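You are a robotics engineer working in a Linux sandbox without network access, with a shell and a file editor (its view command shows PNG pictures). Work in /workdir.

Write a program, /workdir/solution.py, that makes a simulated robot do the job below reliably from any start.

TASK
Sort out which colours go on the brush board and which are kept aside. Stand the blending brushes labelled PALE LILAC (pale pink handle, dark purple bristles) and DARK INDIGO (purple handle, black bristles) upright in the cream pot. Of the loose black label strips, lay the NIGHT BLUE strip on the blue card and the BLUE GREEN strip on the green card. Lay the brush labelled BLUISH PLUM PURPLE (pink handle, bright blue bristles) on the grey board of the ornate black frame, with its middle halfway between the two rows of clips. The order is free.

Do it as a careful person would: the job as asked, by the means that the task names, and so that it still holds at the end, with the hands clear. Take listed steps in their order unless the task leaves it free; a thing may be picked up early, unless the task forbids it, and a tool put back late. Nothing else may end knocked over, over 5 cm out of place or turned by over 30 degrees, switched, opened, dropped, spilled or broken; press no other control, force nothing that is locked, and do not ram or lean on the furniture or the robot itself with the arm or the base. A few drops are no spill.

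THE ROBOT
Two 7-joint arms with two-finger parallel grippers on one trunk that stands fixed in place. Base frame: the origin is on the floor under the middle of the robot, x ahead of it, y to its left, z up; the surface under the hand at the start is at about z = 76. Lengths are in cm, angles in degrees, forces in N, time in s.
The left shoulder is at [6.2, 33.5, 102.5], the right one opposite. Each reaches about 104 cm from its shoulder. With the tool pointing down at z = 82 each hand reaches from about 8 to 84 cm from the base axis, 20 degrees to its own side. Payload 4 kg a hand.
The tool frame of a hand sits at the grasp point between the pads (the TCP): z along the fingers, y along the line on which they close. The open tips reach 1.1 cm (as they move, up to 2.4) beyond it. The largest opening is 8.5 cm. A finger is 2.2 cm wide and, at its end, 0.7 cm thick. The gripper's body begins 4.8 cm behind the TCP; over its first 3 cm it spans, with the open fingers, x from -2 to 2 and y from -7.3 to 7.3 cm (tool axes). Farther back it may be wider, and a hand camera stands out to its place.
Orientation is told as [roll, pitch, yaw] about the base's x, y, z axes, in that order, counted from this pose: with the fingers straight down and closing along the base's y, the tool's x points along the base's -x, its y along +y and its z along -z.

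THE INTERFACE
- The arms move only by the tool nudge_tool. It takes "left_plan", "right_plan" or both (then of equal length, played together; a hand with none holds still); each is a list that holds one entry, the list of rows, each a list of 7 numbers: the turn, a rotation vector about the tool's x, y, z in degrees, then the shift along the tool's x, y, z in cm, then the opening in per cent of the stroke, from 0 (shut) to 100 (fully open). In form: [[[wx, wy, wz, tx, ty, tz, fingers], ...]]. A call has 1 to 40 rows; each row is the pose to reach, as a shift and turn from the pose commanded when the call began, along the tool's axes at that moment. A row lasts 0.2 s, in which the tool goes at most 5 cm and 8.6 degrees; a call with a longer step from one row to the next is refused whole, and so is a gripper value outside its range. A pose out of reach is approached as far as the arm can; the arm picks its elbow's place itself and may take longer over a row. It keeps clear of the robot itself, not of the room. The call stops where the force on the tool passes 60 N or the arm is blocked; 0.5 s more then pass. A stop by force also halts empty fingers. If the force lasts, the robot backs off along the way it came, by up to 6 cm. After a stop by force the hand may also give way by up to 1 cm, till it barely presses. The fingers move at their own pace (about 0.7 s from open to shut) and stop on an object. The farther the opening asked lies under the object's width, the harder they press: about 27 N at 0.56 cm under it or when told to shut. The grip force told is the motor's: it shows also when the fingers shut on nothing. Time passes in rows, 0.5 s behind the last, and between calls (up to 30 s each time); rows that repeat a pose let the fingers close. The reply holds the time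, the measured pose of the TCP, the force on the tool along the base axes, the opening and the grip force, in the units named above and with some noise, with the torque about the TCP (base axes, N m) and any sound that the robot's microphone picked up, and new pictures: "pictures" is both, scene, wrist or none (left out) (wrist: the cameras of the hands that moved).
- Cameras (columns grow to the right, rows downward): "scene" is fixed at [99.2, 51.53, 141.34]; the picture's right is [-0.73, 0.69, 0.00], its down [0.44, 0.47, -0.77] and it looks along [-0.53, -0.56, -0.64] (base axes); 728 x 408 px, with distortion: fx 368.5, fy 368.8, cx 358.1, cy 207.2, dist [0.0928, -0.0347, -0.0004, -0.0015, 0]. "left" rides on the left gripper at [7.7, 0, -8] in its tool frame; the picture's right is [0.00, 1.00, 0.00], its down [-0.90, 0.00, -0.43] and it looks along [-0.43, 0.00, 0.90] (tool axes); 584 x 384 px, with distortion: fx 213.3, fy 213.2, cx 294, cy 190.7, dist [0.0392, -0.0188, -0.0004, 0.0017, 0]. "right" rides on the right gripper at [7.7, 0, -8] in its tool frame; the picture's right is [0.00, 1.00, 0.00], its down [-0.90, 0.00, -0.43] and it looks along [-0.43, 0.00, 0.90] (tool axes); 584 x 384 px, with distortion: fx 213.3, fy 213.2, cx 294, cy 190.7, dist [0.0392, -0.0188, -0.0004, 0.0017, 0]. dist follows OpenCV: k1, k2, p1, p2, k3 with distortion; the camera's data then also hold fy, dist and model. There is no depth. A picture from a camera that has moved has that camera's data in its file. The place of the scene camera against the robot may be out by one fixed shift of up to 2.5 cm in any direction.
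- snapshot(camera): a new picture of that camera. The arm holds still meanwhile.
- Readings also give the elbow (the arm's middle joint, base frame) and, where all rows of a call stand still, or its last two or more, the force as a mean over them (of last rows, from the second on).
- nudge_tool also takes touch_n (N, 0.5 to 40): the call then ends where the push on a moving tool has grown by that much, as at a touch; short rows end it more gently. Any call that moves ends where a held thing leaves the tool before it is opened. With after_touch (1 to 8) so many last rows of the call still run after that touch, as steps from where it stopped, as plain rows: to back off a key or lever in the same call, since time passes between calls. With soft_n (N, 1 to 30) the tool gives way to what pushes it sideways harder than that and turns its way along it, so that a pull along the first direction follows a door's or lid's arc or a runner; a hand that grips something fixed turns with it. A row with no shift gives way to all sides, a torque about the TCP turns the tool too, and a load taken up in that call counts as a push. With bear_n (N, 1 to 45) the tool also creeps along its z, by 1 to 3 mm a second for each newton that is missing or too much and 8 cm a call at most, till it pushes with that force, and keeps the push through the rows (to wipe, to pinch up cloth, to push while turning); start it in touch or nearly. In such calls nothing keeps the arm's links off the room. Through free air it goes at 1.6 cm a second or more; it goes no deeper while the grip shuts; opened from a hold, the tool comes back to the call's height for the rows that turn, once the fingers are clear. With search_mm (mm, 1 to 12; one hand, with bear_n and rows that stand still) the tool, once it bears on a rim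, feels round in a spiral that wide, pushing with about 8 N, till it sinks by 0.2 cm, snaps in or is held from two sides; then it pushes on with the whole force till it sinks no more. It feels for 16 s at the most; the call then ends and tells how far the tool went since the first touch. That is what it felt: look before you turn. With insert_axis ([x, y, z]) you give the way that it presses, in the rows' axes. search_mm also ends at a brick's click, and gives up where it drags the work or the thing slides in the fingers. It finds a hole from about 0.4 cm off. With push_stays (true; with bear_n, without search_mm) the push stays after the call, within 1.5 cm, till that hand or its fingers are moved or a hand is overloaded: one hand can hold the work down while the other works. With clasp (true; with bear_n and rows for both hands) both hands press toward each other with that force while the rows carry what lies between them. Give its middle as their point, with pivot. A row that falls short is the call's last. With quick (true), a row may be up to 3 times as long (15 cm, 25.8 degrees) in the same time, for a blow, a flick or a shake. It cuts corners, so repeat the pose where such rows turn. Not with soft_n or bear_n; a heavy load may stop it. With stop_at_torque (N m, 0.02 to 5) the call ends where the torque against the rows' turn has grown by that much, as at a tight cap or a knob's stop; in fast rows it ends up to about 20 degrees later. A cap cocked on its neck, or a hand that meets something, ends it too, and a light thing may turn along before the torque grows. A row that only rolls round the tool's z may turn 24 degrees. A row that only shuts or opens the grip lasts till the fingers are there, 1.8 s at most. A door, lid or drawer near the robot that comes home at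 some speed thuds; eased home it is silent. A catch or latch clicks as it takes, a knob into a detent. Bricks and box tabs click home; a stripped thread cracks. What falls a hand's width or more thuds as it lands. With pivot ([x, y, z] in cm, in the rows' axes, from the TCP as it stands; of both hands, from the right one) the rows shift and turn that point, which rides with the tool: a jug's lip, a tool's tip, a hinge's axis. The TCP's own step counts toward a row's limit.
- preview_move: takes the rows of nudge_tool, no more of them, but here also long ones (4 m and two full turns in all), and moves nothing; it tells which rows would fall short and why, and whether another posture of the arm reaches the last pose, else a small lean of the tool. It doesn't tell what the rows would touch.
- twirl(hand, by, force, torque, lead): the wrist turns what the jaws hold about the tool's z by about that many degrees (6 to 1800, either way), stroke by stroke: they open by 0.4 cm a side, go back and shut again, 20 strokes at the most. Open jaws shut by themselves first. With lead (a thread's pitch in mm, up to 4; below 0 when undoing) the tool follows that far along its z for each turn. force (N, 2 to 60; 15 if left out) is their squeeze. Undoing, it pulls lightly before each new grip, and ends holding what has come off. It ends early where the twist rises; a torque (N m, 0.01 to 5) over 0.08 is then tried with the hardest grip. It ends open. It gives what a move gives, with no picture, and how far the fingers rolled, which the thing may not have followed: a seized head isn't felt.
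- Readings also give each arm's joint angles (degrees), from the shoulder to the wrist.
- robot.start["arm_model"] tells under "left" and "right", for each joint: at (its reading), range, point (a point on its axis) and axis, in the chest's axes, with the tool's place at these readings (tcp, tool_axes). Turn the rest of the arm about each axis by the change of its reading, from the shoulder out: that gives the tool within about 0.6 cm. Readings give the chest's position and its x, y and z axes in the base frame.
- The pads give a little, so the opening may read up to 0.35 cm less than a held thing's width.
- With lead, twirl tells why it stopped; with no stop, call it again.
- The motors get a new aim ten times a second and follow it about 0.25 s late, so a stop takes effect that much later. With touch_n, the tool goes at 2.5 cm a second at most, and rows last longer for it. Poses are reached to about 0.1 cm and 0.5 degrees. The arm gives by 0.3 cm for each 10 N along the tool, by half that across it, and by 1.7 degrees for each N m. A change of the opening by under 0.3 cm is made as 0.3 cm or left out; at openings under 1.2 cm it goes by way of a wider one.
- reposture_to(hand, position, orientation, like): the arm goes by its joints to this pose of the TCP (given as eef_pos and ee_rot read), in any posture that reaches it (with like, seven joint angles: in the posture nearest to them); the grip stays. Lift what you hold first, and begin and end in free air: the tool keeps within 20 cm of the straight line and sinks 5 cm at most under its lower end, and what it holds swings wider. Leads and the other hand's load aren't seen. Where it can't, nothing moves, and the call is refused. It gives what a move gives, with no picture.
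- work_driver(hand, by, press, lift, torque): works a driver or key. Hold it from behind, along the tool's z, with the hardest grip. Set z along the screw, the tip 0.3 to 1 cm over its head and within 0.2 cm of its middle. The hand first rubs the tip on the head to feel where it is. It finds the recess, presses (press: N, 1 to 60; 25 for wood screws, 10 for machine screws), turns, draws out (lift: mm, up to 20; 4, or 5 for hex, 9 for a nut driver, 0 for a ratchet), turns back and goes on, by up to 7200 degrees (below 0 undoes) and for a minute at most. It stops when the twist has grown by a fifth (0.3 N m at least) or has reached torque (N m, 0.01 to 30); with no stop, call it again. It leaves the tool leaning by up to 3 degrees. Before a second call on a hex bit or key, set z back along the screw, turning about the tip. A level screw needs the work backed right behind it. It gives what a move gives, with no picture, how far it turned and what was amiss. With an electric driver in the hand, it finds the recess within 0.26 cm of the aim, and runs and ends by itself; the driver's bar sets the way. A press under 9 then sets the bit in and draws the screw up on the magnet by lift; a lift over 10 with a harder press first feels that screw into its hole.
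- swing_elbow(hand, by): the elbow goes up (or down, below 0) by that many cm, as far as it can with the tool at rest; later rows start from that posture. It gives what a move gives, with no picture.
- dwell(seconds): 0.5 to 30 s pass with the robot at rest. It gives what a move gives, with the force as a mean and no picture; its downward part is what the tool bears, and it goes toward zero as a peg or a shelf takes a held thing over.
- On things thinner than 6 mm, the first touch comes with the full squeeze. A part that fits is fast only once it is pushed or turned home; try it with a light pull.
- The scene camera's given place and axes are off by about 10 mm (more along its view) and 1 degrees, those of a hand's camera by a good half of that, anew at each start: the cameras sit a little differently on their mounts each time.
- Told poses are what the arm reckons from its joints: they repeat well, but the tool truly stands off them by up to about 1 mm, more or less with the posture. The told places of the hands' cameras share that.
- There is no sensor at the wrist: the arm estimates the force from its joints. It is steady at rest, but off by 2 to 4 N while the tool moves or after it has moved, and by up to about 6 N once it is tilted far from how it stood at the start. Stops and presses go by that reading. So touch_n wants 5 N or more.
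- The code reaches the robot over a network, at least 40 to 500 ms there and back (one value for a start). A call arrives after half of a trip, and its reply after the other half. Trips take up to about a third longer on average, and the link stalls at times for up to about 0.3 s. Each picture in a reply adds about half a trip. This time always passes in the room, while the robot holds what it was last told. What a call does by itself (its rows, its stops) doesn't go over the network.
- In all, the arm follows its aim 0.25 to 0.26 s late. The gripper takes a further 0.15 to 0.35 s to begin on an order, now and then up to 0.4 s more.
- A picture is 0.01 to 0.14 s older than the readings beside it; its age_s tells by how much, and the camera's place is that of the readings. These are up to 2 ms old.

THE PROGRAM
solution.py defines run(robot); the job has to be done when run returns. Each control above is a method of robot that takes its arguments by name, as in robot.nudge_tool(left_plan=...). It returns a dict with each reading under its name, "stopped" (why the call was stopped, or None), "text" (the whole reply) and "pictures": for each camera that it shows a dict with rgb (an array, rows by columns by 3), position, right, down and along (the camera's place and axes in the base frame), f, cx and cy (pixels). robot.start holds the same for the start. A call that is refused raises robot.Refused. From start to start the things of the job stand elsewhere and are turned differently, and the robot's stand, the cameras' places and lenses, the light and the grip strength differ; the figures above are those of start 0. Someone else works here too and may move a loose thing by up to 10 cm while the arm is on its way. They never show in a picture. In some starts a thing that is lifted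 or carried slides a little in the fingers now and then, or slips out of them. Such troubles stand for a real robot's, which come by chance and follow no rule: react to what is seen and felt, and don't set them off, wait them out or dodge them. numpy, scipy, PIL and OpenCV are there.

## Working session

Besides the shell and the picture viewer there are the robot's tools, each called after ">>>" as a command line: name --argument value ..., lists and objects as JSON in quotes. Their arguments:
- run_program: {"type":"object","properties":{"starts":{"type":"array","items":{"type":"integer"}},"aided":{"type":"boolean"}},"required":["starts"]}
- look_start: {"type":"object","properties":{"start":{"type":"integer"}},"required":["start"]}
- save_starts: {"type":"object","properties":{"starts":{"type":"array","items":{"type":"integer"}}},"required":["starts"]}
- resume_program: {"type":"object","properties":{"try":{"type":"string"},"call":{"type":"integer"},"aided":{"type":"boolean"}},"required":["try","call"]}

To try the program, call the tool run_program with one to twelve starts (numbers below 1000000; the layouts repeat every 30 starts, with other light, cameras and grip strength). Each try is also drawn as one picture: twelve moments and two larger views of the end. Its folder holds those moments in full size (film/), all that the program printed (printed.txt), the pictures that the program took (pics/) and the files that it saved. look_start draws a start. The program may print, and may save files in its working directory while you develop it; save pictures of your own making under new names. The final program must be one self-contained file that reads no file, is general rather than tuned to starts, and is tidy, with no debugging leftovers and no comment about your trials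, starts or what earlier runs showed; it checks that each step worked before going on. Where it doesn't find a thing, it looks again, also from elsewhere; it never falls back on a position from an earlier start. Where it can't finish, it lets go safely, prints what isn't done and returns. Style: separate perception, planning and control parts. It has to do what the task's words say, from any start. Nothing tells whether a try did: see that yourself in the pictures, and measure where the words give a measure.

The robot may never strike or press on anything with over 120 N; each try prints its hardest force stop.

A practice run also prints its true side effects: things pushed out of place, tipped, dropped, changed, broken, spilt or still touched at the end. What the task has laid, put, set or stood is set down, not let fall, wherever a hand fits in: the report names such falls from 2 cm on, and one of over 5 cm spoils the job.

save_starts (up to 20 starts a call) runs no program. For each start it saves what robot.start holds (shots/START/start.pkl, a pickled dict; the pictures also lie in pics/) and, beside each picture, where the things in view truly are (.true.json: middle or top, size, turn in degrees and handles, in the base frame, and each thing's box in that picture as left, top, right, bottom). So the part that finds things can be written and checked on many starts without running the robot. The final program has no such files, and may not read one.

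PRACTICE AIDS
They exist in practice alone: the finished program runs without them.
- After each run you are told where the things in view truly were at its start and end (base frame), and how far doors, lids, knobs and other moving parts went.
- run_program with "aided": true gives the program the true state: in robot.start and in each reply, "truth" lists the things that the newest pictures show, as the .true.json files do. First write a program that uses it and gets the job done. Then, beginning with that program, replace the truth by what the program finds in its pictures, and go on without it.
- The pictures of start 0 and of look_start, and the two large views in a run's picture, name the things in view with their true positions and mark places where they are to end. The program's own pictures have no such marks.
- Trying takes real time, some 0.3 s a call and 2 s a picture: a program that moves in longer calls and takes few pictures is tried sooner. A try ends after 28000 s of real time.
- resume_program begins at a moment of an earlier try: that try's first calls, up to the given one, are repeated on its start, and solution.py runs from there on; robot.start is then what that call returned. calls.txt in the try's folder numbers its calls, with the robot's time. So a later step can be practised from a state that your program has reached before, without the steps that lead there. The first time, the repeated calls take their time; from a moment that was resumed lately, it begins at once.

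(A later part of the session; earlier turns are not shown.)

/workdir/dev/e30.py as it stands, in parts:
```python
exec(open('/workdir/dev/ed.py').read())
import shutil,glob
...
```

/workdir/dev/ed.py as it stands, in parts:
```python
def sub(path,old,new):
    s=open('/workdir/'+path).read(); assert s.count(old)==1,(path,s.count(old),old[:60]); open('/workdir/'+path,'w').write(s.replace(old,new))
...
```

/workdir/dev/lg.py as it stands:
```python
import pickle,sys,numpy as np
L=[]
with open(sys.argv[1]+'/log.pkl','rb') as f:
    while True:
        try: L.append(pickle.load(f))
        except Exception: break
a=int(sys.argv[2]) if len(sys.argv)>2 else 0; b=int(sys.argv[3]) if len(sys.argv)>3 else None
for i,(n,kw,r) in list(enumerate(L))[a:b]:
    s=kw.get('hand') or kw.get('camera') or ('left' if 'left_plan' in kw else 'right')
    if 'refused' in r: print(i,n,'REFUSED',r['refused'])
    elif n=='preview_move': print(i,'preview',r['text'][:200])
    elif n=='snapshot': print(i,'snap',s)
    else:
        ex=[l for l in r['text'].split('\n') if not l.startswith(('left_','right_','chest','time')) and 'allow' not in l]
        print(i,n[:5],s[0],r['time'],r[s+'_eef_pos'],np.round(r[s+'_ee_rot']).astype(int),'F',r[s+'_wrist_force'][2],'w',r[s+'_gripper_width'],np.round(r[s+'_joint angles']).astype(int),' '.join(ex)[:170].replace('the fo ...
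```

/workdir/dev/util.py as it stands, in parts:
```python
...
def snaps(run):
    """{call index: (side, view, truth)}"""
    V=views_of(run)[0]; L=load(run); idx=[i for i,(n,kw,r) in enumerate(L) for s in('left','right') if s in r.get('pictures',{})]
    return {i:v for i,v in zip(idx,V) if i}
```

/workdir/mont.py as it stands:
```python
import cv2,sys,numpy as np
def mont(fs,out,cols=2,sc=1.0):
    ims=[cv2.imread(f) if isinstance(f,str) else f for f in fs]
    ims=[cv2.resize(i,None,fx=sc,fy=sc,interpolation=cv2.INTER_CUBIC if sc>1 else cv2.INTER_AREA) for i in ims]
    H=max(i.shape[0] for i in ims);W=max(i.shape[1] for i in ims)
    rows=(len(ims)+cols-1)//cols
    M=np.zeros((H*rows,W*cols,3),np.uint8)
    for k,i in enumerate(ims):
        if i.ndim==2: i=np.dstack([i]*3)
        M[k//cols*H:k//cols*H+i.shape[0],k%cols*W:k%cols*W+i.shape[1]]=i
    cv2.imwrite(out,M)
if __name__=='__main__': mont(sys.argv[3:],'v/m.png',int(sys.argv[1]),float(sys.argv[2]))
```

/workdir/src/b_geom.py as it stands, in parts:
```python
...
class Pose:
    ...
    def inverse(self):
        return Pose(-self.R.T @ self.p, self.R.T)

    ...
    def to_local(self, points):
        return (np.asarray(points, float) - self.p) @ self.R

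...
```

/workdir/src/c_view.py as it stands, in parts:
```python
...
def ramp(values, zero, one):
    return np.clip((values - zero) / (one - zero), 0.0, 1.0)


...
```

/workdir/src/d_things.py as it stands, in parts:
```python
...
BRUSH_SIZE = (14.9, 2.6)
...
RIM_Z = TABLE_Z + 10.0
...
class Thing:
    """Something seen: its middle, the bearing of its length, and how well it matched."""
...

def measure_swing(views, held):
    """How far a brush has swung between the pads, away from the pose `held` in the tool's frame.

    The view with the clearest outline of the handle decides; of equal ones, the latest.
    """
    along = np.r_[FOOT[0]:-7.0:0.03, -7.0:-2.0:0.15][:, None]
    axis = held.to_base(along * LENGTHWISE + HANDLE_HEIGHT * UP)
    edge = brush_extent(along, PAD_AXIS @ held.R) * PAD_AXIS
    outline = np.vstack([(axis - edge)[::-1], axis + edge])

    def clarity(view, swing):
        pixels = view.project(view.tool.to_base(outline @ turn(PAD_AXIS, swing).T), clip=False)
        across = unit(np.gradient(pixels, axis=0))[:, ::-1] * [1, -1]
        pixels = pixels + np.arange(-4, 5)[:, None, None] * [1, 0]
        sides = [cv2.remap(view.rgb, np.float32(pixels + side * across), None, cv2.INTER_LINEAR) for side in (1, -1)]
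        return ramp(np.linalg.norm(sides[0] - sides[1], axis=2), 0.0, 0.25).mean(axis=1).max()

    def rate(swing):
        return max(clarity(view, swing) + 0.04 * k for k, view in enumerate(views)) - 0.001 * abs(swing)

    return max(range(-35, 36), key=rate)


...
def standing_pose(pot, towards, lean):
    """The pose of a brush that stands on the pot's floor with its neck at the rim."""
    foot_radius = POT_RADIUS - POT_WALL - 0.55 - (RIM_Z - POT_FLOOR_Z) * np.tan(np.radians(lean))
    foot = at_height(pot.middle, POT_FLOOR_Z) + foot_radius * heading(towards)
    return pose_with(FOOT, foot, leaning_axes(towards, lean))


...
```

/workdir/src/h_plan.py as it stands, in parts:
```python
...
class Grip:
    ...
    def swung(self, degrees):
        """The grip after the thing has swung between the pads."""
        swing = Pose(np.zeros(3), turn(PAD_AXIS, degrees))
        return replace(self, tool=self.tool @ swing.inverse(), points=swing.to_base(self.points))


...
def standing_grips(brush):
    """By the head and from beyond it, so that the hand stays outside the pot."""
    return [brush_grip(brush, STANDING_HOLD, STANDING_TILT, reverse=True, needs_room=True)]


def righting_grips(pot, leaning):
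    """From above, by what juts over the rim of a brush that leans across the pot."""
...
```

```bash
cd /workdir && cat src/m_control.py; cat dev/ed.py dev/ev_stand.py dev/util.py dev/slip.py dev/logwrap.py; ls runs | tail -30
```

```text
# ======================================================================
# Control
# ======================================================================

TRAVEL_Z = 99.0
TOUCH_N = 5.5
BUMP_N = 11.0


class Trouble(Exception):
    """A step did not go as planned."""


class OutOfReach(Trouble):
    """The arm does not get to a pose after all; its model leaves that pose out from now on."""


class Hand:
    """One arm with its gripper and camera. `aim` is the pose last commanded."""

    ROW_TURN = 8.0
    CALL_TURN = 160.0

    def __init__(self, robot, readings, side):
        self.robot, self.readings, self.side = robot, readings, side
        self.model = ArmModel(robot.start, side)
        self.mount = Pose(np.zeros(3), np.eye(3))
        self.aim, self.opening = self.pose, min(self.width, FULL_OPENING)
        self.load = self.gripped_at = None
        self.rest = Pose(np.array([30.0, 66.0 * self.model.outward, 108.0]),
                         tool_axes(-60.0 * self.model.outward))

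    @property
    def pose(self):
        rotation = Rotation.from_euler("xyz", self.readings[self.side + "_ee_rot"], degrees=True)
        return Pose(np.array(self.readings[self.side + "_eef_pos"], float), rotation.as_matrix() @ TOOL_DOWN)

    @property
    def width(self):
        return float(self.readings[self.side + "_gripper_width"])

    @property
    def joints(self):
        return np.array(self.readings[self.side + "_joint angles"], float)

    @property
    def body(self):
        return self.load.body if self.load else np.vstack([hand_points(FULL_OPENING), hand_points(self.opening)])

    def look(self):
        picture = self.robot.snapshot(camera=self.side)["pictures"][self.side]
        return View(picture, self.pose, self.width, self.mount, self.load and self.load.points)

    def _nudge(self, poses, **options):
        try:
            reply = self.robot.nudge_tool(**self._plan(poses), **options)
        except self.robot.Refused as refusal:
            raise Trouble(f"the {self.side} arm refused a move: {refusal}") from refusal
        self.readings.update(reply)
        return reply

    def _plan(self, poses):
        """Rows for these poses; turns run on past half a turn rather than jump back."""
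        stroke = float(np.clip(100.0 * self.opening / FULL_OPENING, 0.0, 100.0))
        rows, turned = [], np.zeros(3)
        for pose in poses:
            shortest = self.aim.turn_to(pose)
            turned = shortest - 360.0 * unit(shortest) if np.linalg.norm(shortest - turned) > 180.0 else shortest
            rows.append([*turned.tolist(), *self.aim.to_local(pose.p).tolist(), stroke])
        return {self.side + "_plan": [rows]}

    def preview(self, *waypoints):
        rows = [waypoints[k] for k in np.unique(np.linspace(0, len(waypoints) - 1, 40).round().astype(int))]
        try:
            return self.robot.preview_move(**self._plan(rows))["text"]
        except self.robot.Refused:
            return "would fall short"

    def can_follow(self, *waypoints):
        return "fall short" not in self.preview(*waypoints)

    def _follow(self, waypoints, pace, settle, **options):
        """Go through the waypoints at `pace` cm a row; returns why it stopped, or None."""
        rows = []
        for first, last in zip([self.aim, *waypoints], waypoints):
            shift, angle = first.gap_to(last)
            count = int(np.ceil(max(shift / pace, angle / self.ROW_TURN, 1.0)))
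            rows += [first.towards(last, k / count) for k in range(1, count + 1)]
        rows += rows[-1:] * settle
        while rows:
            batch = list(itertools.takewhile(lambda row: self.aim.gap_to(row)[1] < self.CALL_TURN, rows[:40]))
            rows = rows[len(batch):]
            reply = self._nudge(batch, **options)
            if reply["stopped"]:
                self.aim = self.pose
                return reply["stopped"]
            if "out of reach" in reply["text"]:
                self.aim = self.pose
                raise Trouble(f"the {self.side} arm fell short")
            self.aim = batch[-1]
        return None

    def move(self, *waypoints, pace=3.5, settle=0):
        stopped = self._follow(waypoints, pace, settle)
        if stopped:
            raise Trouble(stopped)

    def move_exactly(self, *waypoints, pace=3.5):
        """Move through free air, and make up for what the readings say is still missing."""
        for _ in range(3):
            self.move(*waypoints, pace=pace, settle=1)
            shift, angle = self.pose.gap_to(self.aim)
            if np.linalg.norm(self.readings[self.side + "_wrist_force"]) > BUMP_N:
                self.move(self.model.lifted(self.pose, HOVER), pace=1.0)
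                raise Trouble(f"the {self.side} hand has met something")
            if shift < 0.12 and angle < 0.7:
                return
            waypoints, pace, self.aim = waypoints[-1:], 1.0, self.pose
        if shift > 0.4:
            raise Trouble(f"the {self.side} hand does not get to its place")

    def feel(self, goal, pace=0.15, force=TOUCH_N):
        """Creep towards the goal till the tool touches something; tells whether it did."""
        stopped = self._follow([goal], pace, 0, touch_n=force)
        if stopped and "as was asked" not in stopped:
            raise Trouble(stopped)
        return bool(stopped)

    def set_opening(self, opening, rise=0.0):
        rows = 3 + int(abs(opening - self.width) / 2.5)
        self.opening = opening
        self.move(self.aim.raised(rise), settle=rows)

    def reposture(self, pose):
        """Go to the pose by the joints; tells whether the arm found a way."""
        posture = self.model.posture(pose)
        if posture is None:
            return False
        with warnings.catch_warnings():
            warnings.simplefilter("ignore")
            angles = Rotation.from_matrix(pose.R @ TOOL_DOWN).as_euler("xyz", degrees=True)
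        try:
            reply = self.robot.reposture_to(hand=self.side, position=pose.p.tolist(),
                                            orientation=angles.tolist(), like=posture.joints.tolist())
        except self.robot.Refused:
            return False
        self.readings.update(reply)
        self.aim = self.pose if reply["stopped"] else pose
        if reply["stopped"]:
            raise Trouble(reply["stopped"])
        return True

    def travel(self, goal, obstacles, then=()):
        """Go to the goal through free air, in a posture from which the poses `then` can follow."""
        route = plan_route(self.model, self.aim, goal, self.body, obstacles)
        verdict = self.preview(*route, *then) if route and self.joints[5] > 0.0 else "would fall short"
        if "fall short" in verdict and "no clear posture" not in verdict:
            self.rise_to(TRAVEL_Z)
            if self.reposture(self.model.lifted(goal, max(TRAVEL_Z - goal.to_base(self.body)[:, 2].min(), 0.0))):
                route, verdict = [goal], self.preview(goal, *then)
        if "fall short" in verdict:
            self.model.barred.append(goal)
            raise OutOfReach(f"the {self.side} arm does not reach a pose")
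        self.move_exactly(*route, pace=3.5 if self.load else 4.8)

    def rise_to(self, z):
        """Bring the lowest part of the hand, or of its load, up to z at least."""
        missing = z - self.aim.to_base(self.body)[:, 2].min()
        if missing > 0.0:
            straight = self.aim.raised(missing)
            self.move(straight if self.can_follow(straight) else self.model.swung_up(self.aim, missing))

    def park(self, obstacles):
        if self.aim.gap_to(self.rest)[0] > 1.0:
            self.model.barred = [pose for pose in self.model.barred if pose is not self.rest]
            self.travel(self.rest, obstacles)

    def pause(self):
        self.readings.update(self.robot.dwell(seconds=1.0))

    def is_gripping(self):
        return self.width > 0.25 and self.readings[self.side + "_finger_force"] > 5.0

    def is_caught(self):
        """Whether what the fingers hold resists a slight lift."""
        self.move(self.aim.raised(0.5), pace=0.5, settle=1)
        return self.readings[self.side + "_wrist_force"][2] < -BUMP_N

    def close_on_brush(self, tool):
        self.move_exactly(tool.raised(2.8))
        if self.feel(tool, pace=0.4):
            self.move(self.aim.raised(0.1))
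        self.set_opening(0.0)

    def close_on_strip(self, tool, width):
        """Draw the fingertips over the table, against the strip's two ends."""
        touching = tool.at_height(TABLE_Z + tip_reach(self.width))
        self.move_exactly(touching.raised(2.5))
        if not self.feel(touching.raised(0.5), pace=0.5):
            self.feel(touching.raised(-0.5), pace=0.1)
        self.set_opening(width, rise=tip_reach(width + STRIP_SQUEEZE) - tip_reach(self.width) - 0.13)
        if self.width > width + 0.12:
            self.set_opening(width - 0.31, rise=0.1)

    def lay_brush(self, tool):
        if not self.feel(tool.raised(0.6), pace=0.5):
            self.feel(tool.raised(-0.6))
        self.set_opening(self.width + 1.5, rise=0.05)
        self.load = None
        self.move(self.aim.raised(HOVER), pace=1.0)

    def lay_strip(self, tool):
        self.move_exactly(tool.raised(1.5))
        self.feel(tool.raised(0.2), pace=0.3)
        self.set_opening(FULL_OPENING)
        self.load = None
        self.move(self.aim.raised(HOVER), pace=1.5)

    def lower_into_pot(self, tool):
        """Lower the brush, bring it to the rim and set it down; tells whether it got to the floor."""
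        if not self.feel(self.aim.at_height(tool.p[2] + 0.8), pace=0.5):
            self.move_exactly(tool.raised(0.8), pace=0.4)
            self.feel(tool.raised(-0.8), pace=0.1)
        return self.aim.p[2] < tool.p[2] + 2.5

    def leave_standing(self):
        """Ease the grip before opening: a sudden release may kick the brush's foot away."""
        self.move(self.aim.raised(0.08))
        self.set_opening(self.width + 0.12)
        self.set_opening(self.load.opening)
        self.load = None
        self.move(self.aim.backed(POT_RETREAT), pace=0.8)

    def let_go_below(self):
        """Lower the load on to whatever is under it and let it go there."""
        self.feel(self.aim.raised(TABLE_Z - self.aim.to_base(self.body)[:, 2].min()), pace=0.5)
        self.set_opening(min(self.width + 1.5, FULL_OPENING))
        self.load = None
        self.rise_to(TRAVEL_Z)
def sub(path,old,new):
    s=open('/workdir/'+path).read(); assert s.count(old)==1,(path,s.count(old),old[:60]); open('/workdir/'+path,'w').write(s.replace(old,new))
def between(path,a,b,new):
    s=open('/workdir/'+path).read(); i=s.index(a); j=s.index(b,i+1) if b else len(s); open('/workdir/'+path,'w').write(s[:i]+new+s[j:])
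exec(open('/workdir/dev/util.py').read())
items=[k for k in STEPS if STEPS[k] is POT]; ims=[]
for run in sys.argv[1:]:
    out=[]
    for i,(s,v,T) in snaps(run).items():
        if v.opening<8: continue
        B=[t for t in T if t['name']=='blending brush' and 81.5<t['centre'][2]<85]; P=[t for t in T if t['name']=='brush pot']
        if not B or not P or ground_distance(v.camera.p,P[0]['centre'])>7 or v.camera.p[2]>114: continue
        pot=find_pot(v)
        if not pot: continue
        F=[p for it in items if (p:=find_standing_brush(v,pot,it.handle,it.bristles))]
        for t in B:
            p=min(F,key=lambda p:np.linalg.norm(p.to_base([0,0,1.2])-t['centre']),default=None)
            slid=t['centre'][2]<83.5
            lean=p and np.degrees(np.arccos(p.R[2,0]))
            if slid or not p or lean>12:
                out.append('%d z%.1f t%d: '%(i,t['centre'][2],t['tilt'])+('%.0f/%.0f'%(lean,wrap(bearing(p.R[:,0])-t['yaw'])) if p else '-'))
                if sum(o.split()[1]==out[-1].split()[1] for o in out)<3:
                    im=bgr(v.rgb); c=v.project(pot.middle).astype(int)
                    for q in v.project(p.to_base(brush_points())).astype(int) if p else []: cv2.circle(im,tuple(q),0,(0,255,0),-1)
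                    im=cv2.resize(cv2.getRectSubPix(im,(190,190),tuple(map(float,c))),None,fx=1.5,fy=1.5); cv2.putText(im,run[-2:]+' '+out[-1],(2,14),0,.5,(0,0,255)); ims.append(im)
    print(run[5:],' | '.join(out)[:300])
mont(ims[:15],'v/m.png',5,1)
import glob,pickle,time,sys
sys.path.insert(0,'/workdir')
from mont import mont
for _f in sorted(glob.glob('/workdir/src/*.py')): exec(compile(open(_f).read(),_f,'exec'))
I=Pose(np.zeros(3),np.eye(3))
CAM=Pose(CAMERA_ON_TOOL,Rotation.from_matrix(np.column_stack([[0,1,0],[-.9026,0,-.4305],[-.4305,0,.9026]])).as_matrix())
def mkview(pic,w=8.5,mount=I):
    c=Pose(np.array(pic['position']),Rotation.from_matrix(np.column_stack([pic['right'],pic['down'],pic['along']])).as_matrix())
    return View(pic,c@CAM.inverse(),w,mount)
def bgr(rgb,k=210): return np.ascontiguousarray(np.clip(rgb[...,::-1]*k,0,255).astype(np.uint8))
def load(d):
    out=[]
    with open(d+'/log.pkl','rb') as f:
        while True:
            try: out.append(pickle.load(f))
            except Exception: return out
def views_of(run):
    """[(side, view, truth)] of a logged run, with fitted mounts (cached)."""
    import os
    L=load(run); rd=dict(L[0][2]); raw=[]
    for n,kw,r in L:
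        if n not in('snapshot','preview_move'): rd.update(r)
        for s in('left','right'):
            if s in r.get('pictures',{}):
                rot=Rotation.from_euler("xyz",rd[s+"_ee_rot"],degrees=True).as_matrix()@TOOL_DOWN
                raw.append((s,r['pictures'][s],Pose(np.array(rd[s+'_eef_pos']),rot),rd[s+'_gripper_width'],r.get('truth',[])))
    f=run+'/mounts.pkl'
    if os.path.exists(f): M={s:Pose(*m) for s,m in pickle.load(open(f,'rb')).items()}
    else:
        M={s:fit_mount([View(p,t,w,I) for k,p,t,w,_ in raw if k==s][1:6]) for s in('left','right')}
        pickle.dump({s:(m.p,m.R) for s,m in M.items()},open(f,'wb'))
    return [(s,View(p,t,w,M[s]),T) for s,p,t,w,T in raw],L[0][2].get('truth',[])
def snaps(run):
    """{call index: (side, view, truth)}"""
    V=views_of(run)[0]; L=load(run); idx=[i for i,(n,kw,r) in enumerate(L) for s in('left','right') if s in r.get('pictures',{})]
    return {i:v for i,v in zip(idx,V) if i}


_nudge0 = Hand._nudge
_state = {}
def _nudge(self, poses, **options):
    rng = _state.setdefault('rng', np.random.default_rng(int(abs(self.robot.start['left_eef_pos'][0]) * 1000) + SEED))
    if self.load and not options and len(poses) > 6 and self.aim.gap_to(poses[-1])[0] > 8:
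        kind = 'strip' if self.load.width > 4 else 'head' if self.load.needs_room else 'neck'
        if _state.get(kind, 0) < LIMIT[kind] and rng.random() < 0.7:
            _state[kind] = _state.get(kind, 0) + 1
            k = int(rng.integers(2, len(poses)))
            _nudge0(self, poses[:k]); self.aim = poses[k - 1]
            was = self.opening
            self.opening = min(self.width + 2.2, 8.5); _nudge0(self, [self.aim] * 4)
            self.opening = was; reply = dict(_nudge0(self, [self.aim] * 4))
            print('INJECTED', kind, np.round(self.aim.p), reply['time'])
            reply['stopped'] = 'the held thing left the tool'
            return reply
    return _nudge0(self, poses, **options)
Hand._nudge = _nudge
SEED = 1
LIMIT = {'strip': 1, 'head': 2, 'neck': 2}


import pickle as _pk
class _Log:
    def __init__(s, robot):
        s._r = robot; s.start = robot.start; s.Refused = robot.Refused
        s._f = open('log.pkl', 'wb'); _pk.dump(('start', {}, robot.start), s._f)
    def __getattr__(s, name):
        def call(**kw):
            try: rep = getattr(s._r, name)(**kw)
            except s.Refused as e:
                _pk.dump((name, kw, {'refused': str(e)}), s._f); raise
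            _pk.dump((name, kw, rep), s._f); s._f.flush()
            if rep.get('time', 0) > 1500: raise RuntimeError('time cap')
            return rep
        return call
_run = run
def run(robot):
    _run(_Log(robot))
023_start26
023_start29
024_start10
024_start12
024_start14
024_start16
024_start17
024_start18
024_start19
024_start29
025_start21
025_start23
025_start24
025_start27
025_start28
026_start30
026_start35
026_start38
026_start41
026_start47
026_start48
027_start18
027_start47
028_start17
028_start5
028_start8
029_start23
029_start24
029_start27
029_start28
```

```bash
cd /workdir && ( [ -d old/src_v4 ] || cp -r src old/src_v4 ) && cat src/*.py > solution.py && python dev/lg.py runs/029_start28 360 420 | cut -c1-170 && cat dev/show.py
```

```text
360 nudge r 912.0 [30.01, -66.01, 108.01] [   0    0 -120] F -2.2 w 5.0 [-36  13  24  86  -5  82 120] 
361 preview every row is in reach
362 nudge r 920.6 [35.55, 9.82, 98.92] [  0   0 -53] F -0.8 w 5.0 [50 32 -9 74  5 75 68] 
363 nudge r 922.1 [35.39, 9.95, 99.13] [  0   0 -52] F -1.3 w 5.0 [50 32 -9 74  5 75 68] 
364 snap right
365 nudge r 924.8 [35.34, 9.91, 91.84] [  0   0 -52] F -2.0 w 5.0 [ 50  35 -10  82   6  63  68] 
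366 nudge r 927.2 [35.39, 9.98, 89.11] [  0   0 -52] F -0.3 w 5.0 [51 37 -8 84  5 59 68] 
367 nudge r 930.1 [35.36, 9.96, 89.1] [  0   0 -52] F 0.0 w 2.27 [51 37 -8 84  5 59 68] 
368 nudge r 931.5 [35.35, 9.94, 89.63] [  0   0 -52] F -2.0 w 2.27 [51 37 -8 84  5 60 68] 
369 nudge r 934.2 [36.72, 8.3, 92.95] [  0   0 -52] F -2.1 w 2.27 [48 34 -8 82  5 64 71] 
370 preview every row is in reach
371 nudge r 939.3 [34.11, 14.45, 103.17] [  0 -27  10] F -2.4 w 2.27 [ 62  25 -15  84  35  64 101] 
372 snap right
373 preview every row is in reach
374 nudge r 945.0 [33.18, 12.34, 103.13] [  0   5 -60] F -1.3 w 2.27 [ 50  30 -10  70   0  78  61] 
375 snap right
376 preview every row is in reach
377 nudge r 950.7 [34.13, 14.44, 103.16] [  0 -30  10] F -2.3 w 2.27 [ 64  25 -14  87  38  62  97] 
378 snap right
379 preview every row is in reach
380 nudge r 955.5 [37.83, 12.07, 100.92] [  0   0 -20] F 0.7 w 2.27 [ 46  36 -16  64   9  81 100] 
381 snap right
382 preview every row is in reach
383 nudge r 960.5 [34.28, 14.6, 103.18] [  0 -31  10] F -3.0 w 2.27 [ 64  25 -15  86  39  62  97] 
384 snap right
385 preview every row is in reach
386 nudge r 966.2 [33.65, 12.66, 103.13] [  0   1 -50] F -0.3 w 2.27 [ 53  32 -10  66   5  82  68] 
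387 snap right
388 preview every row is in reach
389 nudge r 970.3 [33.05, 12.32, 103.13] [  0  11 -70] F -2.0 w 2.27 [48 27 -9 76 -5 72 56] 
390 snap right
391 preview every row is in reach
392 nudge r 974.9 [33.66, 12.68, 103.21] [  0  44 -50] F -3.1 w 2.27 [ 21  34 -23  82 -34  70 102] 
393 snap right
394 dwell r 977.9 [33.66, 12.69, 103.22] [  0  44 -50] F -3.2 w 2.27 [ 21  34 -23  82 -34  70 102] 
395 dwell r 980.6 [33.66, 12.69, 103.22] [  0  44 -50] F -3.2 w 2.27 [ 21  34 -23  82 -34  70 102] 
396 dwell r 983.3 [33.66, 12.69, 103.22] [  0  44 -50] F -3.2 w 2.27 [ 21  34 -23  82 -34  70 102] 
397 dwell r 986.1 [33.66, 12.69, 103.22] [  0  44 -50] F -3.1 w 2.27 [ 21  34 -23  82 -34  70 102] 
398 nudge r 992.9 [33.56, 12.69, 90.61] [  0  44 -50] F -1.7 w 2.27 [ 20  44 -24  91 -34  54 113] 
399 nudge r 995.4 [33.59, 12.69, 90.64] [  0  44 -50] F -2.0 w 3.85 [ 20  44 -24  91 -34  55 113] 
400 preview every row is in reach
401 nudge r 997.9 [33.7, 12.61, 101.41] [  0  44 -50] F -3.3 w 3.85 [ 21  35 -24  83 -33  68 104] 
402 preview every row is in reach
403 nudge r 1006.5 [30.46, -66.02, 107.79] [   0    0 -120] F -1.4 w 3.85 [-41  14  17  85  -4  82 118] 
404 nudge r 1007.9 [30.02, -65.97, 107.98] [   0    0 -120] F -2.1 w 3.85 [-41  13  17  85  -4  82 118] 
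405 preview every row is in reach
406 nudge l 1014.2 [37.08, 16.05, 96.65] [ 0 10 20] F 0.2 w 8.53 [ -4  20 -36 102   5  68 128] 
407 nudge l 1015.6 [37.18, 16.02, 96.77] [ 0 10 20] F 0.1 w 8.53 [ -4  20 -36 102   4  68 127] 
408 snap left
409 preview every row is in reach
410 nudge l 1019.5 [36.99, 15.89, 96.75] [ 0 10 20] F 0.1 w 8.53 [ -4  20 -36 102   4  68 127] 
411 snap left
412 preview every row is in reach
413 nudge l 1023.3 [36.99, 15.89, 96.75] [ 0 10 20] F 0.1 w 8.53 [ -4  20 -36 102   4  68 127] 
414 snap left
415 preview every row is in reach
416 nudge l 1028.4 [44.42, 7.35, 88.96] [  0   0 -20] F -0.9 w 8.53 [  9  36 -38  96  26  57 143] 
417 snap left
418 preview every row is in reach
419 nudge l 1040.8 [44.37, 7.27, 88.97] [  0   0 -20] F -0.7 w 8.53 [  9  36 -38  96  26  57 143] 
import pickle,sys,numpy as np,cv2
sys.path.insert(0,'/workdir'); from mont import mont
ims=[];L=None
for a in sys.argv[3:]:
    if not a.isdigit():
        L=[]
        with open(a+'/log.pkl','rb') as f:
            while True:
                try: L.append(pickle.load(f))
                except Exception: break
    else:
        for p in L[int(a)][2]['pictures'].values():
            im=np.ascontiguousarray(np.asarray(p['rgb'],np.uint8)[...,::-1]); cv2.putText(im,a,(5,25),0,.8,(0,0,255),2); ims.append(im)
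mont(ims,'/workdir/v/m.png',int(sys.argv[1]),float(sys.argv[2]))
```

```bash
cd /workdir && python dev/show.py 3 0.9 runs/029_start28 364 372 375 378 381 393 408 411 414 && python dev/lg.py runs/029_start28 340 360 | grep snap
```

```text
356 snap left
```

View /workdir/v/m.png

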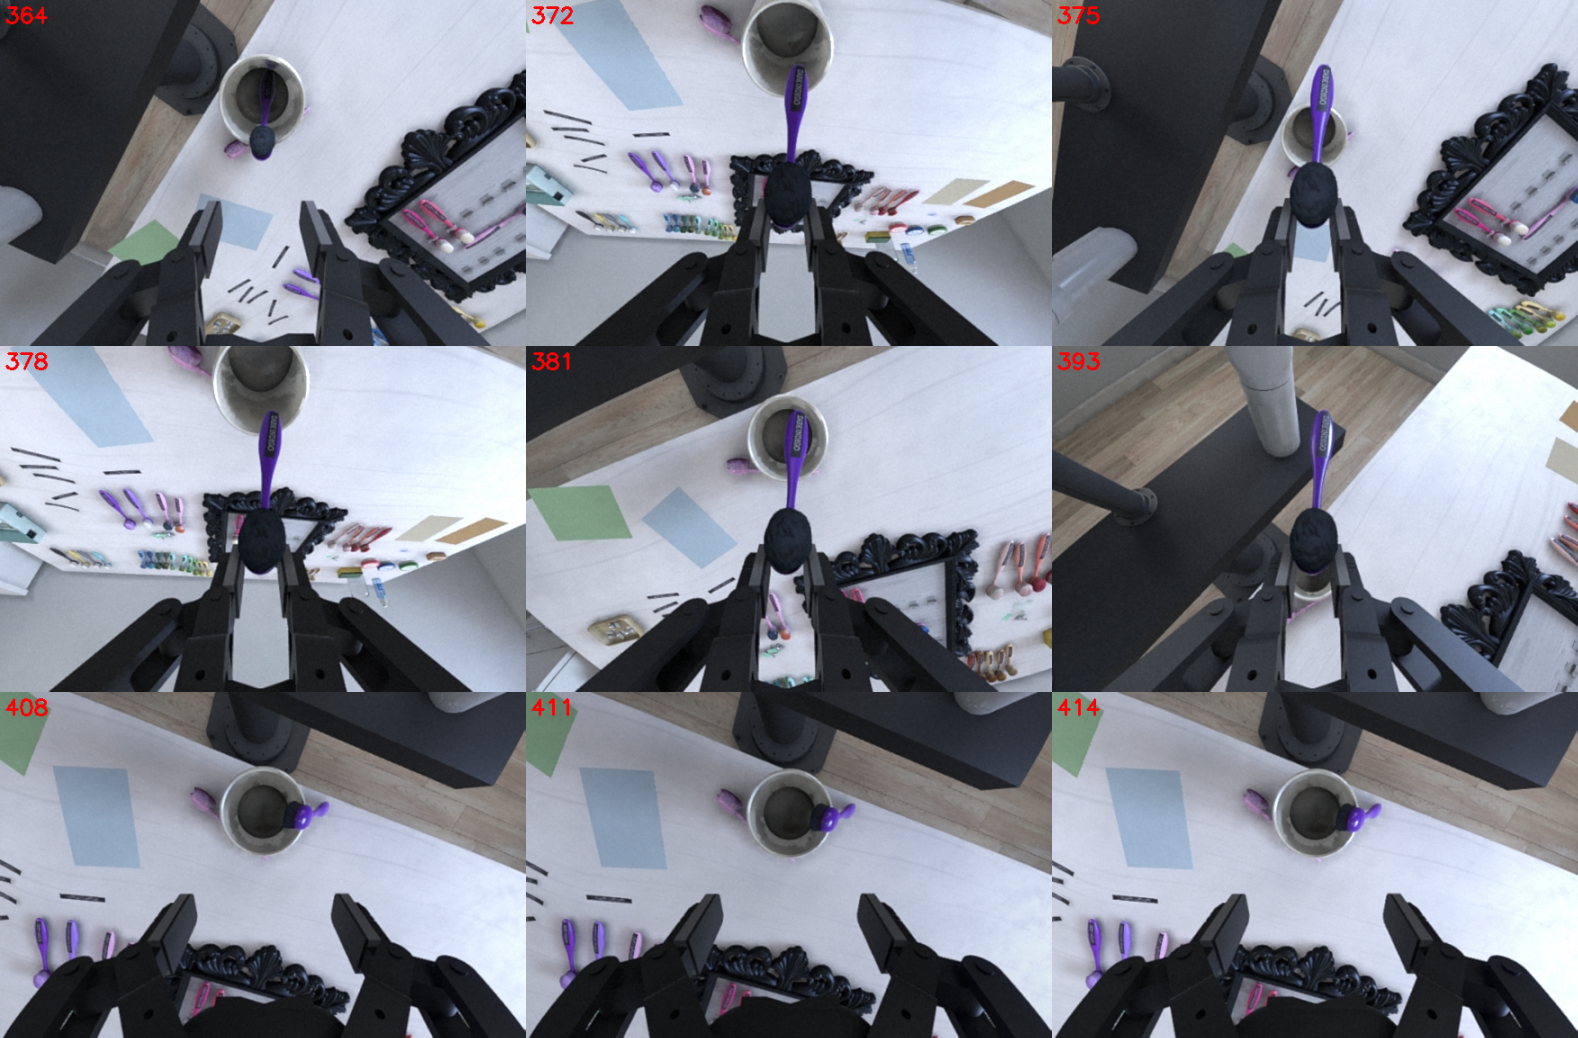

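```bash
cd /workdir && cat dev/ev_held.py; ls -d runs/*/log.pkl | wc -l; ls -d runs/02[0-9]*/log.pkl | cut -d/ -f2 | tr '\n' ' '
```

```text
exec(open('/workdir/dev/util.py').read())
g=standing_grips(Thing(np.zeros(3),0,BRUSH_SIZE))[0]
for run in sys.argv[1:]:
    out=[]; last=-9
    for i,(s,v,T) in snaps(run).items():
        if not 2.2<v.opening<2.8: continue
        B=[t for t in T if t['name']=='blending brush' and np.linalg.norm(v.tool.to_local(t['centre']))<8]
        if not B: continue
        if i-last>6: cur=g; tot=0; V=[]
        last=i; V.append(v)
        nom=v.tool@g.tool.inverse(); true=B[0]['tilt']-np.degrees(np.arccos(nom.R[2,2]))
        sw=measure_swing(V,cur.tool.inverse()); cur=cur.swung(sw); tot+=sw
        out.append('%d: %.0f/%d'%(i,-true,tot))
    print(run[5:],' | '.join(out))
48
023_start13 023_start15 023_start22 023_start25 023_start26 023_start29 024_start10 024_start12 024_start14 024_start16 024_start17 024_start18 024_start19 024_start29 025_start21 025_start23 025_start24 025_start27 025_start28 027_start18 027_start47 028_start17 028_start5 028_start8 029_start23 029_start24 029_start27 029_start28 
```

```bash
cd /workdir && cat > dev/ev_held2.py <<'E'
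exec(open('/workdir/dev/util.py').read())
import inspect
src=open('/workdir/src/d_things.py').read(); a=src.index('def measure_swing'); b=src.index('# ----',a)
def variant(W):
    d=dict(globals()); exec(src[a:b].replace('np.arange(-4, 5)','np.arange(-%d, %d)'%(W,W+1)),d); return d['measure_swing']
VS={W:variant(W) for W in (4,8,12)}
g0=standing_grips(Thing(np.zeros(3),0,BRUSH_SIZE))[0]
pot=Thing(np.array([0,0,RIM_Z]),0,(9,9)); g1=righting_grips(pot,standing_pose(pot,0,32))[0]
errs={W:[] for W in VS}
for run in sys.argv[1:]:
    last=-9
    for i,(s,v,T) in snaps(run).items():
        if not 2.2<v.opening<2.8: continue
        B=[t for t in T if t['name']=='blending brush' and np.linalg.norm(v.tool.to_local(t['centre']))<9]
        if not B: continue
        c=v.tool.to_local(B[0]['centre'])
        if i-last>6:
            V=[]; g=min((g0,g1),key=lambda g:np.linalg.norm(g.tool.to_local([0,0,1.0])-c)); cur={W:g for W in VS}
        last=i; V.append(v); V=V[-4:]; row=[]
        for W,f in VS.items():
            cur[W]=cur[W].swung(f(V,cur[W].tool.inverse()))
            m=cur[W].tool.to_local([0,0,1.1]); e=np.degrees(np.arctan2(m[0],m[2])-np.arctan2(c[0],c[2])); errs[W].append(e); row.append(round(e))
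        if max(map(abs,row))>5 or np.ptp(row)>2: print(run[5:],i,'g1' if g is g1 else 'g0',np.round(c,1),row)
for W in VS: print(W,len(errs[W]),np.round(np.percentile(errs[W],[0,5,50,95,100]),1))
E
time python dev/ev_held2.py $(ls -d runs/02[3-9]*/log.pkl | xargs -n1 dirname)
```

```text
023_start15 231 g0 [ 1.5 -0.   6.4] [-3, 0, 0]
025_start23 668 g0 [-1.9 -3.2  6.3] [25, 25, 21]
025_start23 679 g0 [-1.7 -3.2  6.3] [23, 23, 23]
025_start28 399 g0 [ 1.9 -0.6  6.3] [19, 13, 11]
025_start28 407 g0 [ 1.8 -0.6  6.4] [16, 13, 13]
025_start28 453 g0 [1.6 0.5 6.4] [14, 14, 20]
025_start28 461 g0 [1.7 0.6 6.4] [15, 15, 21]
025_start28 573 g0 [1.7 0.5 6.4] [11, 11, 11]
025_start28 583 g0 [1.6 0.5 6.4] [13, 20, 21]
025_start28 717 g0 [1.5 0.6 6.4] [12, 16, 16]
025_start28 727 g0 [1.5 0.6 6.4] [17, 19, 21]
028_start17 201 g0 [ 2.8 -0.   6.1] [-16, -16, -16]
028_start17 279 g0 [ 3.  -0.1  6.3] [-15, -15, -15]
028_start17 321 g0 [2.9 0.  6.2] [-15, -15, -15]
028_start17 363 g0 [ 2.8 -0.1  6.2] [-15, -1, -1]
028_start17 408 g0 [3.  0.  6.3] [-15, -15, -15]
028_start17 450 g0 [ 2.9 -0.   6.3] [-16, -16, -16]
028_start17 490 g0 [3.  0.1 6.1] [-16, -16, -16]
028_start17 529 g0 [ 0.7 -0.   6.8] [6, 6, 6]
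028_start17 532 g0 [ 0.7 -0.   6.8] [5, 5, -28]
029_start28 372 g1 [4.9 0.4 6.1] [-44, -46, -9]
029_start28 375 g1 [4.9 0.4 6.2] [-9, -23, -7]
029_start28 378 g1 [4.8 0.4 6.2] [-9, -23, -7]
029_start28 381 g1 [4.8 0.4 6.2] [-1, -23, -7]
029_start28 384 g1 [4.8 0.5 6.2] [-1, -11, -7]
029_start28 387 g1 [4.9 0.4 6.2] [-7, -11, -7]
029_start28 390 g1 [4.8 0.4 6.2] [-30, -30, -6]
029_start28 393 g1 [4.8 0.4 6.2] [-37, -30, -6]
029_start28 511 g0 [ 3.  -0.   6.2] [-34, -33, -33]
4 126 [-44.2 -15.4  -0.2  13.8  24.6]
8 126 [-46.2 -20.9  -0.2  14.   24.6]
12 126 [-33.3 -14.7  -0.2  15.2  22.9]
real	1m49.993s
user	1m49.941s
sys	0m2.426s
```

```bash
cd /workdir && python dev/show.py 3 0.9 runs/029_start28 511 runs/028_start17 363 529 532 runs/025_start28 453 runs/025_start23 668 && python dev/lg.py runs/029_start28 500 522 | cut -c1-120
```

```text
500 nudge l 1230.0 [51.14, -0.58, 87.76] [  0  10 -20] F -0.7 w 4.0 [ 17  58 -46  60  32  84 144] 
501 preview every row is in reach
502 nudge l 1234.5 [52.31, 4.52, 83.4] [ 0 55 30] F -1.3 w 4.0 [  3  82 -47  34   2 106 122] 
503 snap left
504 nudge l 1236.8 [52.27, 4.54, 81.19] [ 0 55 30] F -1.2 w 4.0 [  3  84 -46  34   3 104 123] 
505 nudge l 1239.2 [52.27, 4.52, 78.33] [ 0 55 30] F 0.6 w 4.0 [  3  86 -46  33   4 104 125] 
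506 nudge l 1242.0 [52.29, 4.52, 78.38] [ 0 55 30] F 1.0 w 2.41 [  3  86 -46  33   4 104 125] 
507 nudge l 1243.5 [52.29, 4.56, 78.89] [ 0 55 30] F 0.3 w 2.41 [  3  86 -46  33   4 104 124] 
508 nudge l 1245.6 [52.28, 4.56, 82.44] [ 0 55 30] F -0.3 w 2.41 [  3  82 -46  34   3 105 122] 
509 preview every row is in reach
510 nudge l 1252.8 [32.6, 11.14, 102.65] [  5 -33  27] F -1.0 w 2.38 [ 32  14 -43 108  41  79  62] 
511 snap left
512 nudge l 1259.2 [32.65, 11.11, 91.53] [  5 -33  27] F -0.1 w 2.38 [ 38  26 -39 119  51  67  43] 
513 nudge l 1261.4 [33.53, 9.62, 91.57] [  5 -33  27] F -0.4 w 2.38 [ 39  28 -38 116  52  68  44] 
514 nudge l 1264.7 [33.48, 9.57, 90.83] [  5 -33  27] F -1.1 w 2.38 [ 39  28 -38 117  52  68  42] stopped in row 12 (lef
515 nudge l 1266.0 [33.49, 9.58, 90.94] [  5 -33  27] F -1.4 w 2.38 [ 39  28 -38 117  52  68  42] 
516 nudge l 1267.8 [33.49, 9.58, 90.93] [  5 -33  27] F -1.2 w 2.52 [ 39  28 -38 117  52  68  42] 
517 nudge l 1270.2 [33.49, 9.58, 90.93] [  5 -33  27] F -1.3 w 4.0 [ 39  28 -38 117  52  68  42] 
518 nudge l 1272.6 [31.31, 7.88, 95.13] [  5 -33  27] F -0.8 w 4.0 [ 41  25 -40 112  47  74  46] 
519 preview every row is in reach
520 nudge l 1277.2 [33.24, 20.33, 97.98] [ 0  0 80] F -0.5 w 4.0 [ -3   5 -30 115   3  61  72] 
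521 nudge l 1280.1 [33.24, 20.31, 97.97] [ 0  0 80] F -0.3 w 8.53 [ -3   5 -30 115   3  61  71] 
```

View /workdir/v/m.png

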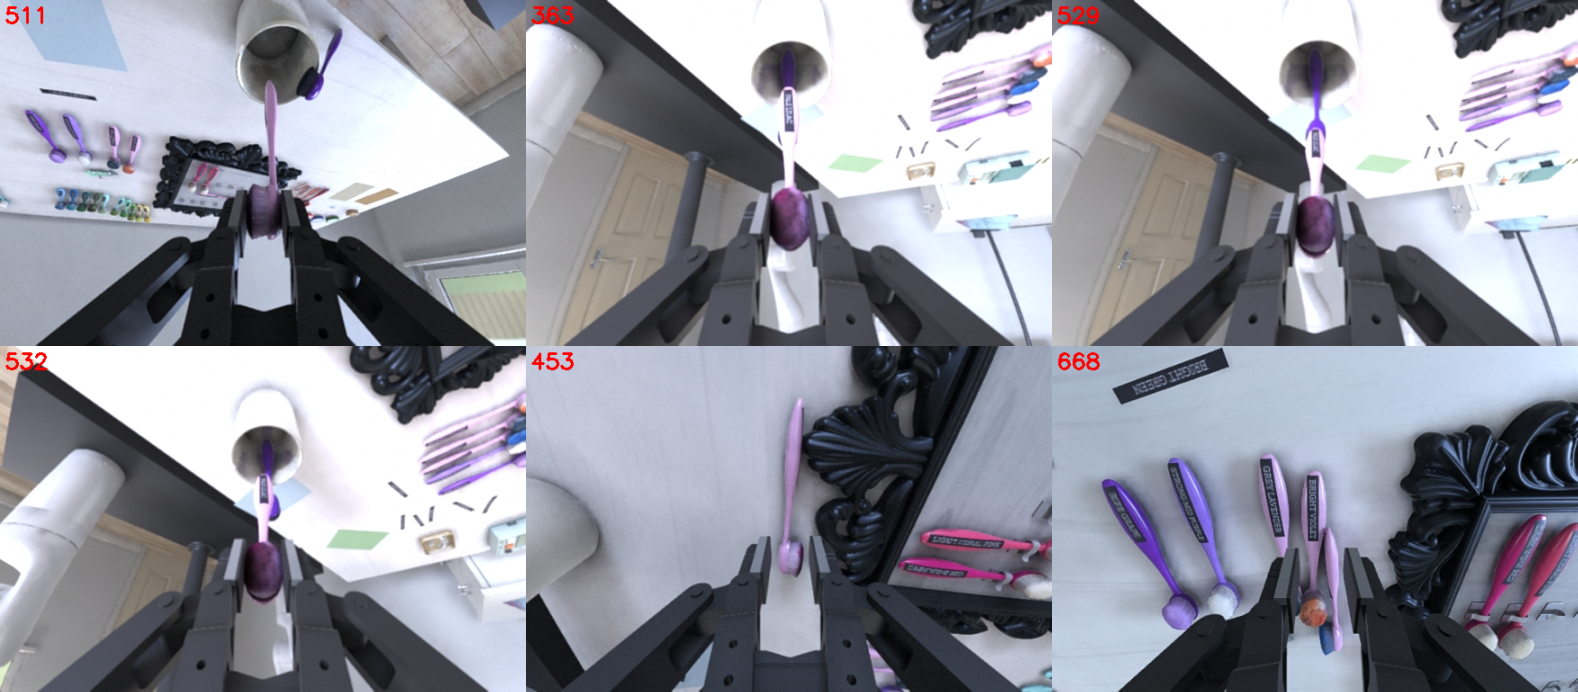

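```bash
cd /workdir && python dev/show.py 3 0.8 runs/028_start17 201 279 321 408 450 490 && python dev/lg.py runs/028_start17 355 372 | cut -c1-120; python - <<'E'
exec(open('/workdir/dev/util.py').read())
g0=standing_grips(Thing(np.zeros(3),0,BRUSH_SIZE))[0]
pot=Thing(np.array([0,0,RIM_Z]),0,(9,9))
print(g0.tool.to_local([0,0,1.0]))
for l in (20,26,32): print(righting_grips(pot,standing_pose(pot,0,l))[0].tool.to_local([0,0,1.0]))
E
```

```text
355 nudge l 653.0 [38.16, 38.98, 81.14] [ 0 55 50] F -3.7 w 4.04 [-57  78 -62  83  23  92 123] 
356 nudge l 655.0 [38.14, 38.96, 78.36] [ 0 55 50] F 0.0 w 4.04 [-57  81 -61  82  26  90 123] 
357 nudge l 657.0 [38.14, 38.96, 78.37] [ 0 55 50] F 0.5 w 2.48 [-57  81 -61  82  26  90 123] 
358 nudge l 657.9 [38.16, 38.97, 78.92] [ 0 55 50] F -2.0 w 2.48 [-57  81 -62  82  25  90 123] 
359 nudge l 659.5 [38.15, 38.93, 82.44] [ 0 55 50] F -1.6 w 2.48 [-57  77 -63  83  23  92 122] 
360 preview every row is in reach
361 nudge l 666.6 [41.68, 26.42, 108.2] [  25  -35 -161] F -1.4 w 2.48 [-30  28 -27  81 -21  99 -22] 
362 nudge l 668.8 [40.96, 23.25, 102.55] [   0  -40 -120] F -0.3 w 2.48 [-24  26 -21  92 -23  86 -51] 
363 snap left
364 preview every row is in reach
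365 nudge l 671.8 [41.52, 22.81, 102.52] [   0  -25 -130] F -2.0 w 2.48 [-15  22 -22  90 -12  84 -54] 
366 snap left
367 preview every row is in reach
368 nudge l 674.7 [40.94, 23.18, 102.48] [   0  -40 -120] F -3.0 w 2.48 [-23  26 -20  92 -23  87 -51] 
369 snap left
370 preview every row is in reach
371 nudge l 677.7 [41.52, 22.85, 102.54] [   0  -25 -130] F -0.1 w 2.48 [-15  22 -21  90 -13  84 -53] 
[2.75229266e+00 9.24889103e-16 6.33166470e+00]
[2.20342382e+00 2.85600324e-16 5.66942279e+00]
[2.66942427e+00 2.00197658e-16 6.02229267e+00]
[3.30184934e+00 1.19779940e-16 6.44612406e+00]
```

View /workdir/v/m.png

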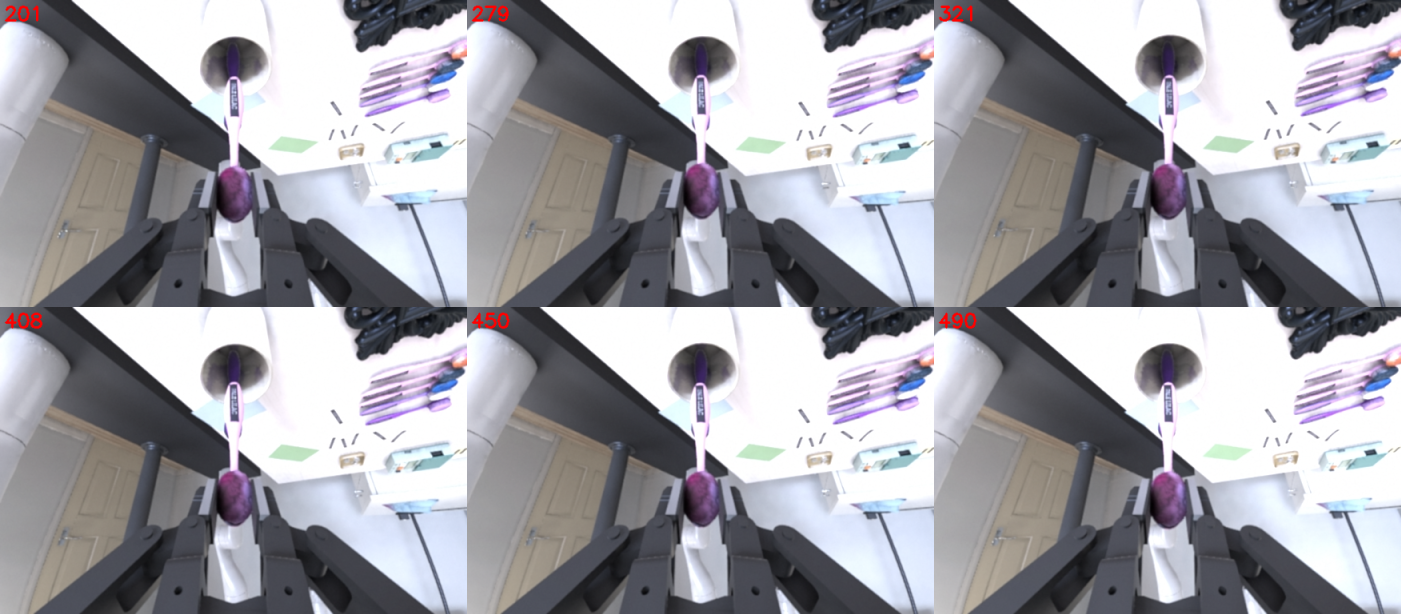

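```bash
cd /workdir && cat > dev/e40.py <<'E'
import shutil,glob,os
for f in glob.glob('/workdir/old/src_v4/*.py'): shutil.copy(f,'/workdir/src/')
exec(open('/workdir/dev/ed.py').read())
sub('src/d_things.py','''    outline = np.vstack([(axis - edge)[::-1], axis + edge])
''','''    outline, askew = np.vstack([(axis - edge)[::-1], axis + edge]), np.arange(-12, 13)
''')
sub('src/d_things.py','''np.arange(-4, 5)[:, None, None] * [1, 0]''','''askew[:, None, None] * [1, 0]''')
sub('src/d_things.py','''        return ramp(np.linalg.norm(sides[0] - sides[1], axis=2), 0.0, 0.25).mean(axis=1).max()
''','''        contrast = ramp(np.linalg.norm(sides[0] - sides[1], axis=2), 0.0, 0.25).mean(axis=1)
        return np.max(contrast - 0.1 * ramp(np.abs(askew), 4, 9))
''')
# MARK1
E
python dev/e40.py && sed -i "s/^VS=.*/VS={0:measure_swing}/" dev/ev_held2.py && python dev/ev_held2.py $(ls -d runs/02[3-9]*/log.pkl | xargs -n1 dirname)
```

```text
025_start23 668 g0 [-1.9 -3.2  6.3] [25]
025_start23 679 g0 [-1.7 -3.2  6.3] [23]
025_start28 399 g0 [ 1.9 -0.6  6.3] [19]
025_start28 407 g0 [ 1.8 -0.6  6.4] [16]
025_start28 453 g0 [1.6 0.5 6.4] [14]
025_start28 461 g0 [1.7 0.6 6.4] [15]
025_start28 573 g0 [1.7 0.5 6.4] [11]
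025_start28 583 g0 [1.6 0.5 6.4] [13]
025_start28 717 g0 [1.5 0.6 6.4] [12]
025_start28 727 g0 [1.5 0.6 6.4] [17]
028_start17 201 g0 [ 2.8 -0.   6.1] [-16]
028_start17 279 g0 [ 3.  -0.1  6.3] [-15]
028_start17 321 g0 [2.9 0.  6.2] [-15]
028_start17 363 g0 [ 2.8 -0.1  6.2] [-15]
028_start17 408 g0 [3.  0.  6.3] [-15]
028_start17 450 g0 [ 2.9 -0.   6.3] [-16]
028_start17 490 g0 [3.  0.1 6.1] [-16]
028_start17 529 g0 [ 0.7 -0.   6.8] [6]
029_start28 372 g1 [4.9 0.4 6.1] [-46]
029_start28 375 g1 [4.9 0.4 6.2] [-24]
029_start28 378 g1 [4.8 0.4 6.2] [-7]
029_start28 381 g1 [4.8 0.4 6.2] [-7]
029_start28 384 g1 [4.8 0.5 6.2] [-7]
029_start28 387 g1 [4.9 0.4 6.2] [-7]
029_start28 390 g1 [4.8 0.4 6.2] [-6]
029_start28 393 g1 [4.8 0.4 6.2] [-6]
029_start28 511 g0 [ 3.  -0.   6.2] [-33]
0 126 [-46.2 -14.8  -0.2  13.8  24.6]
```

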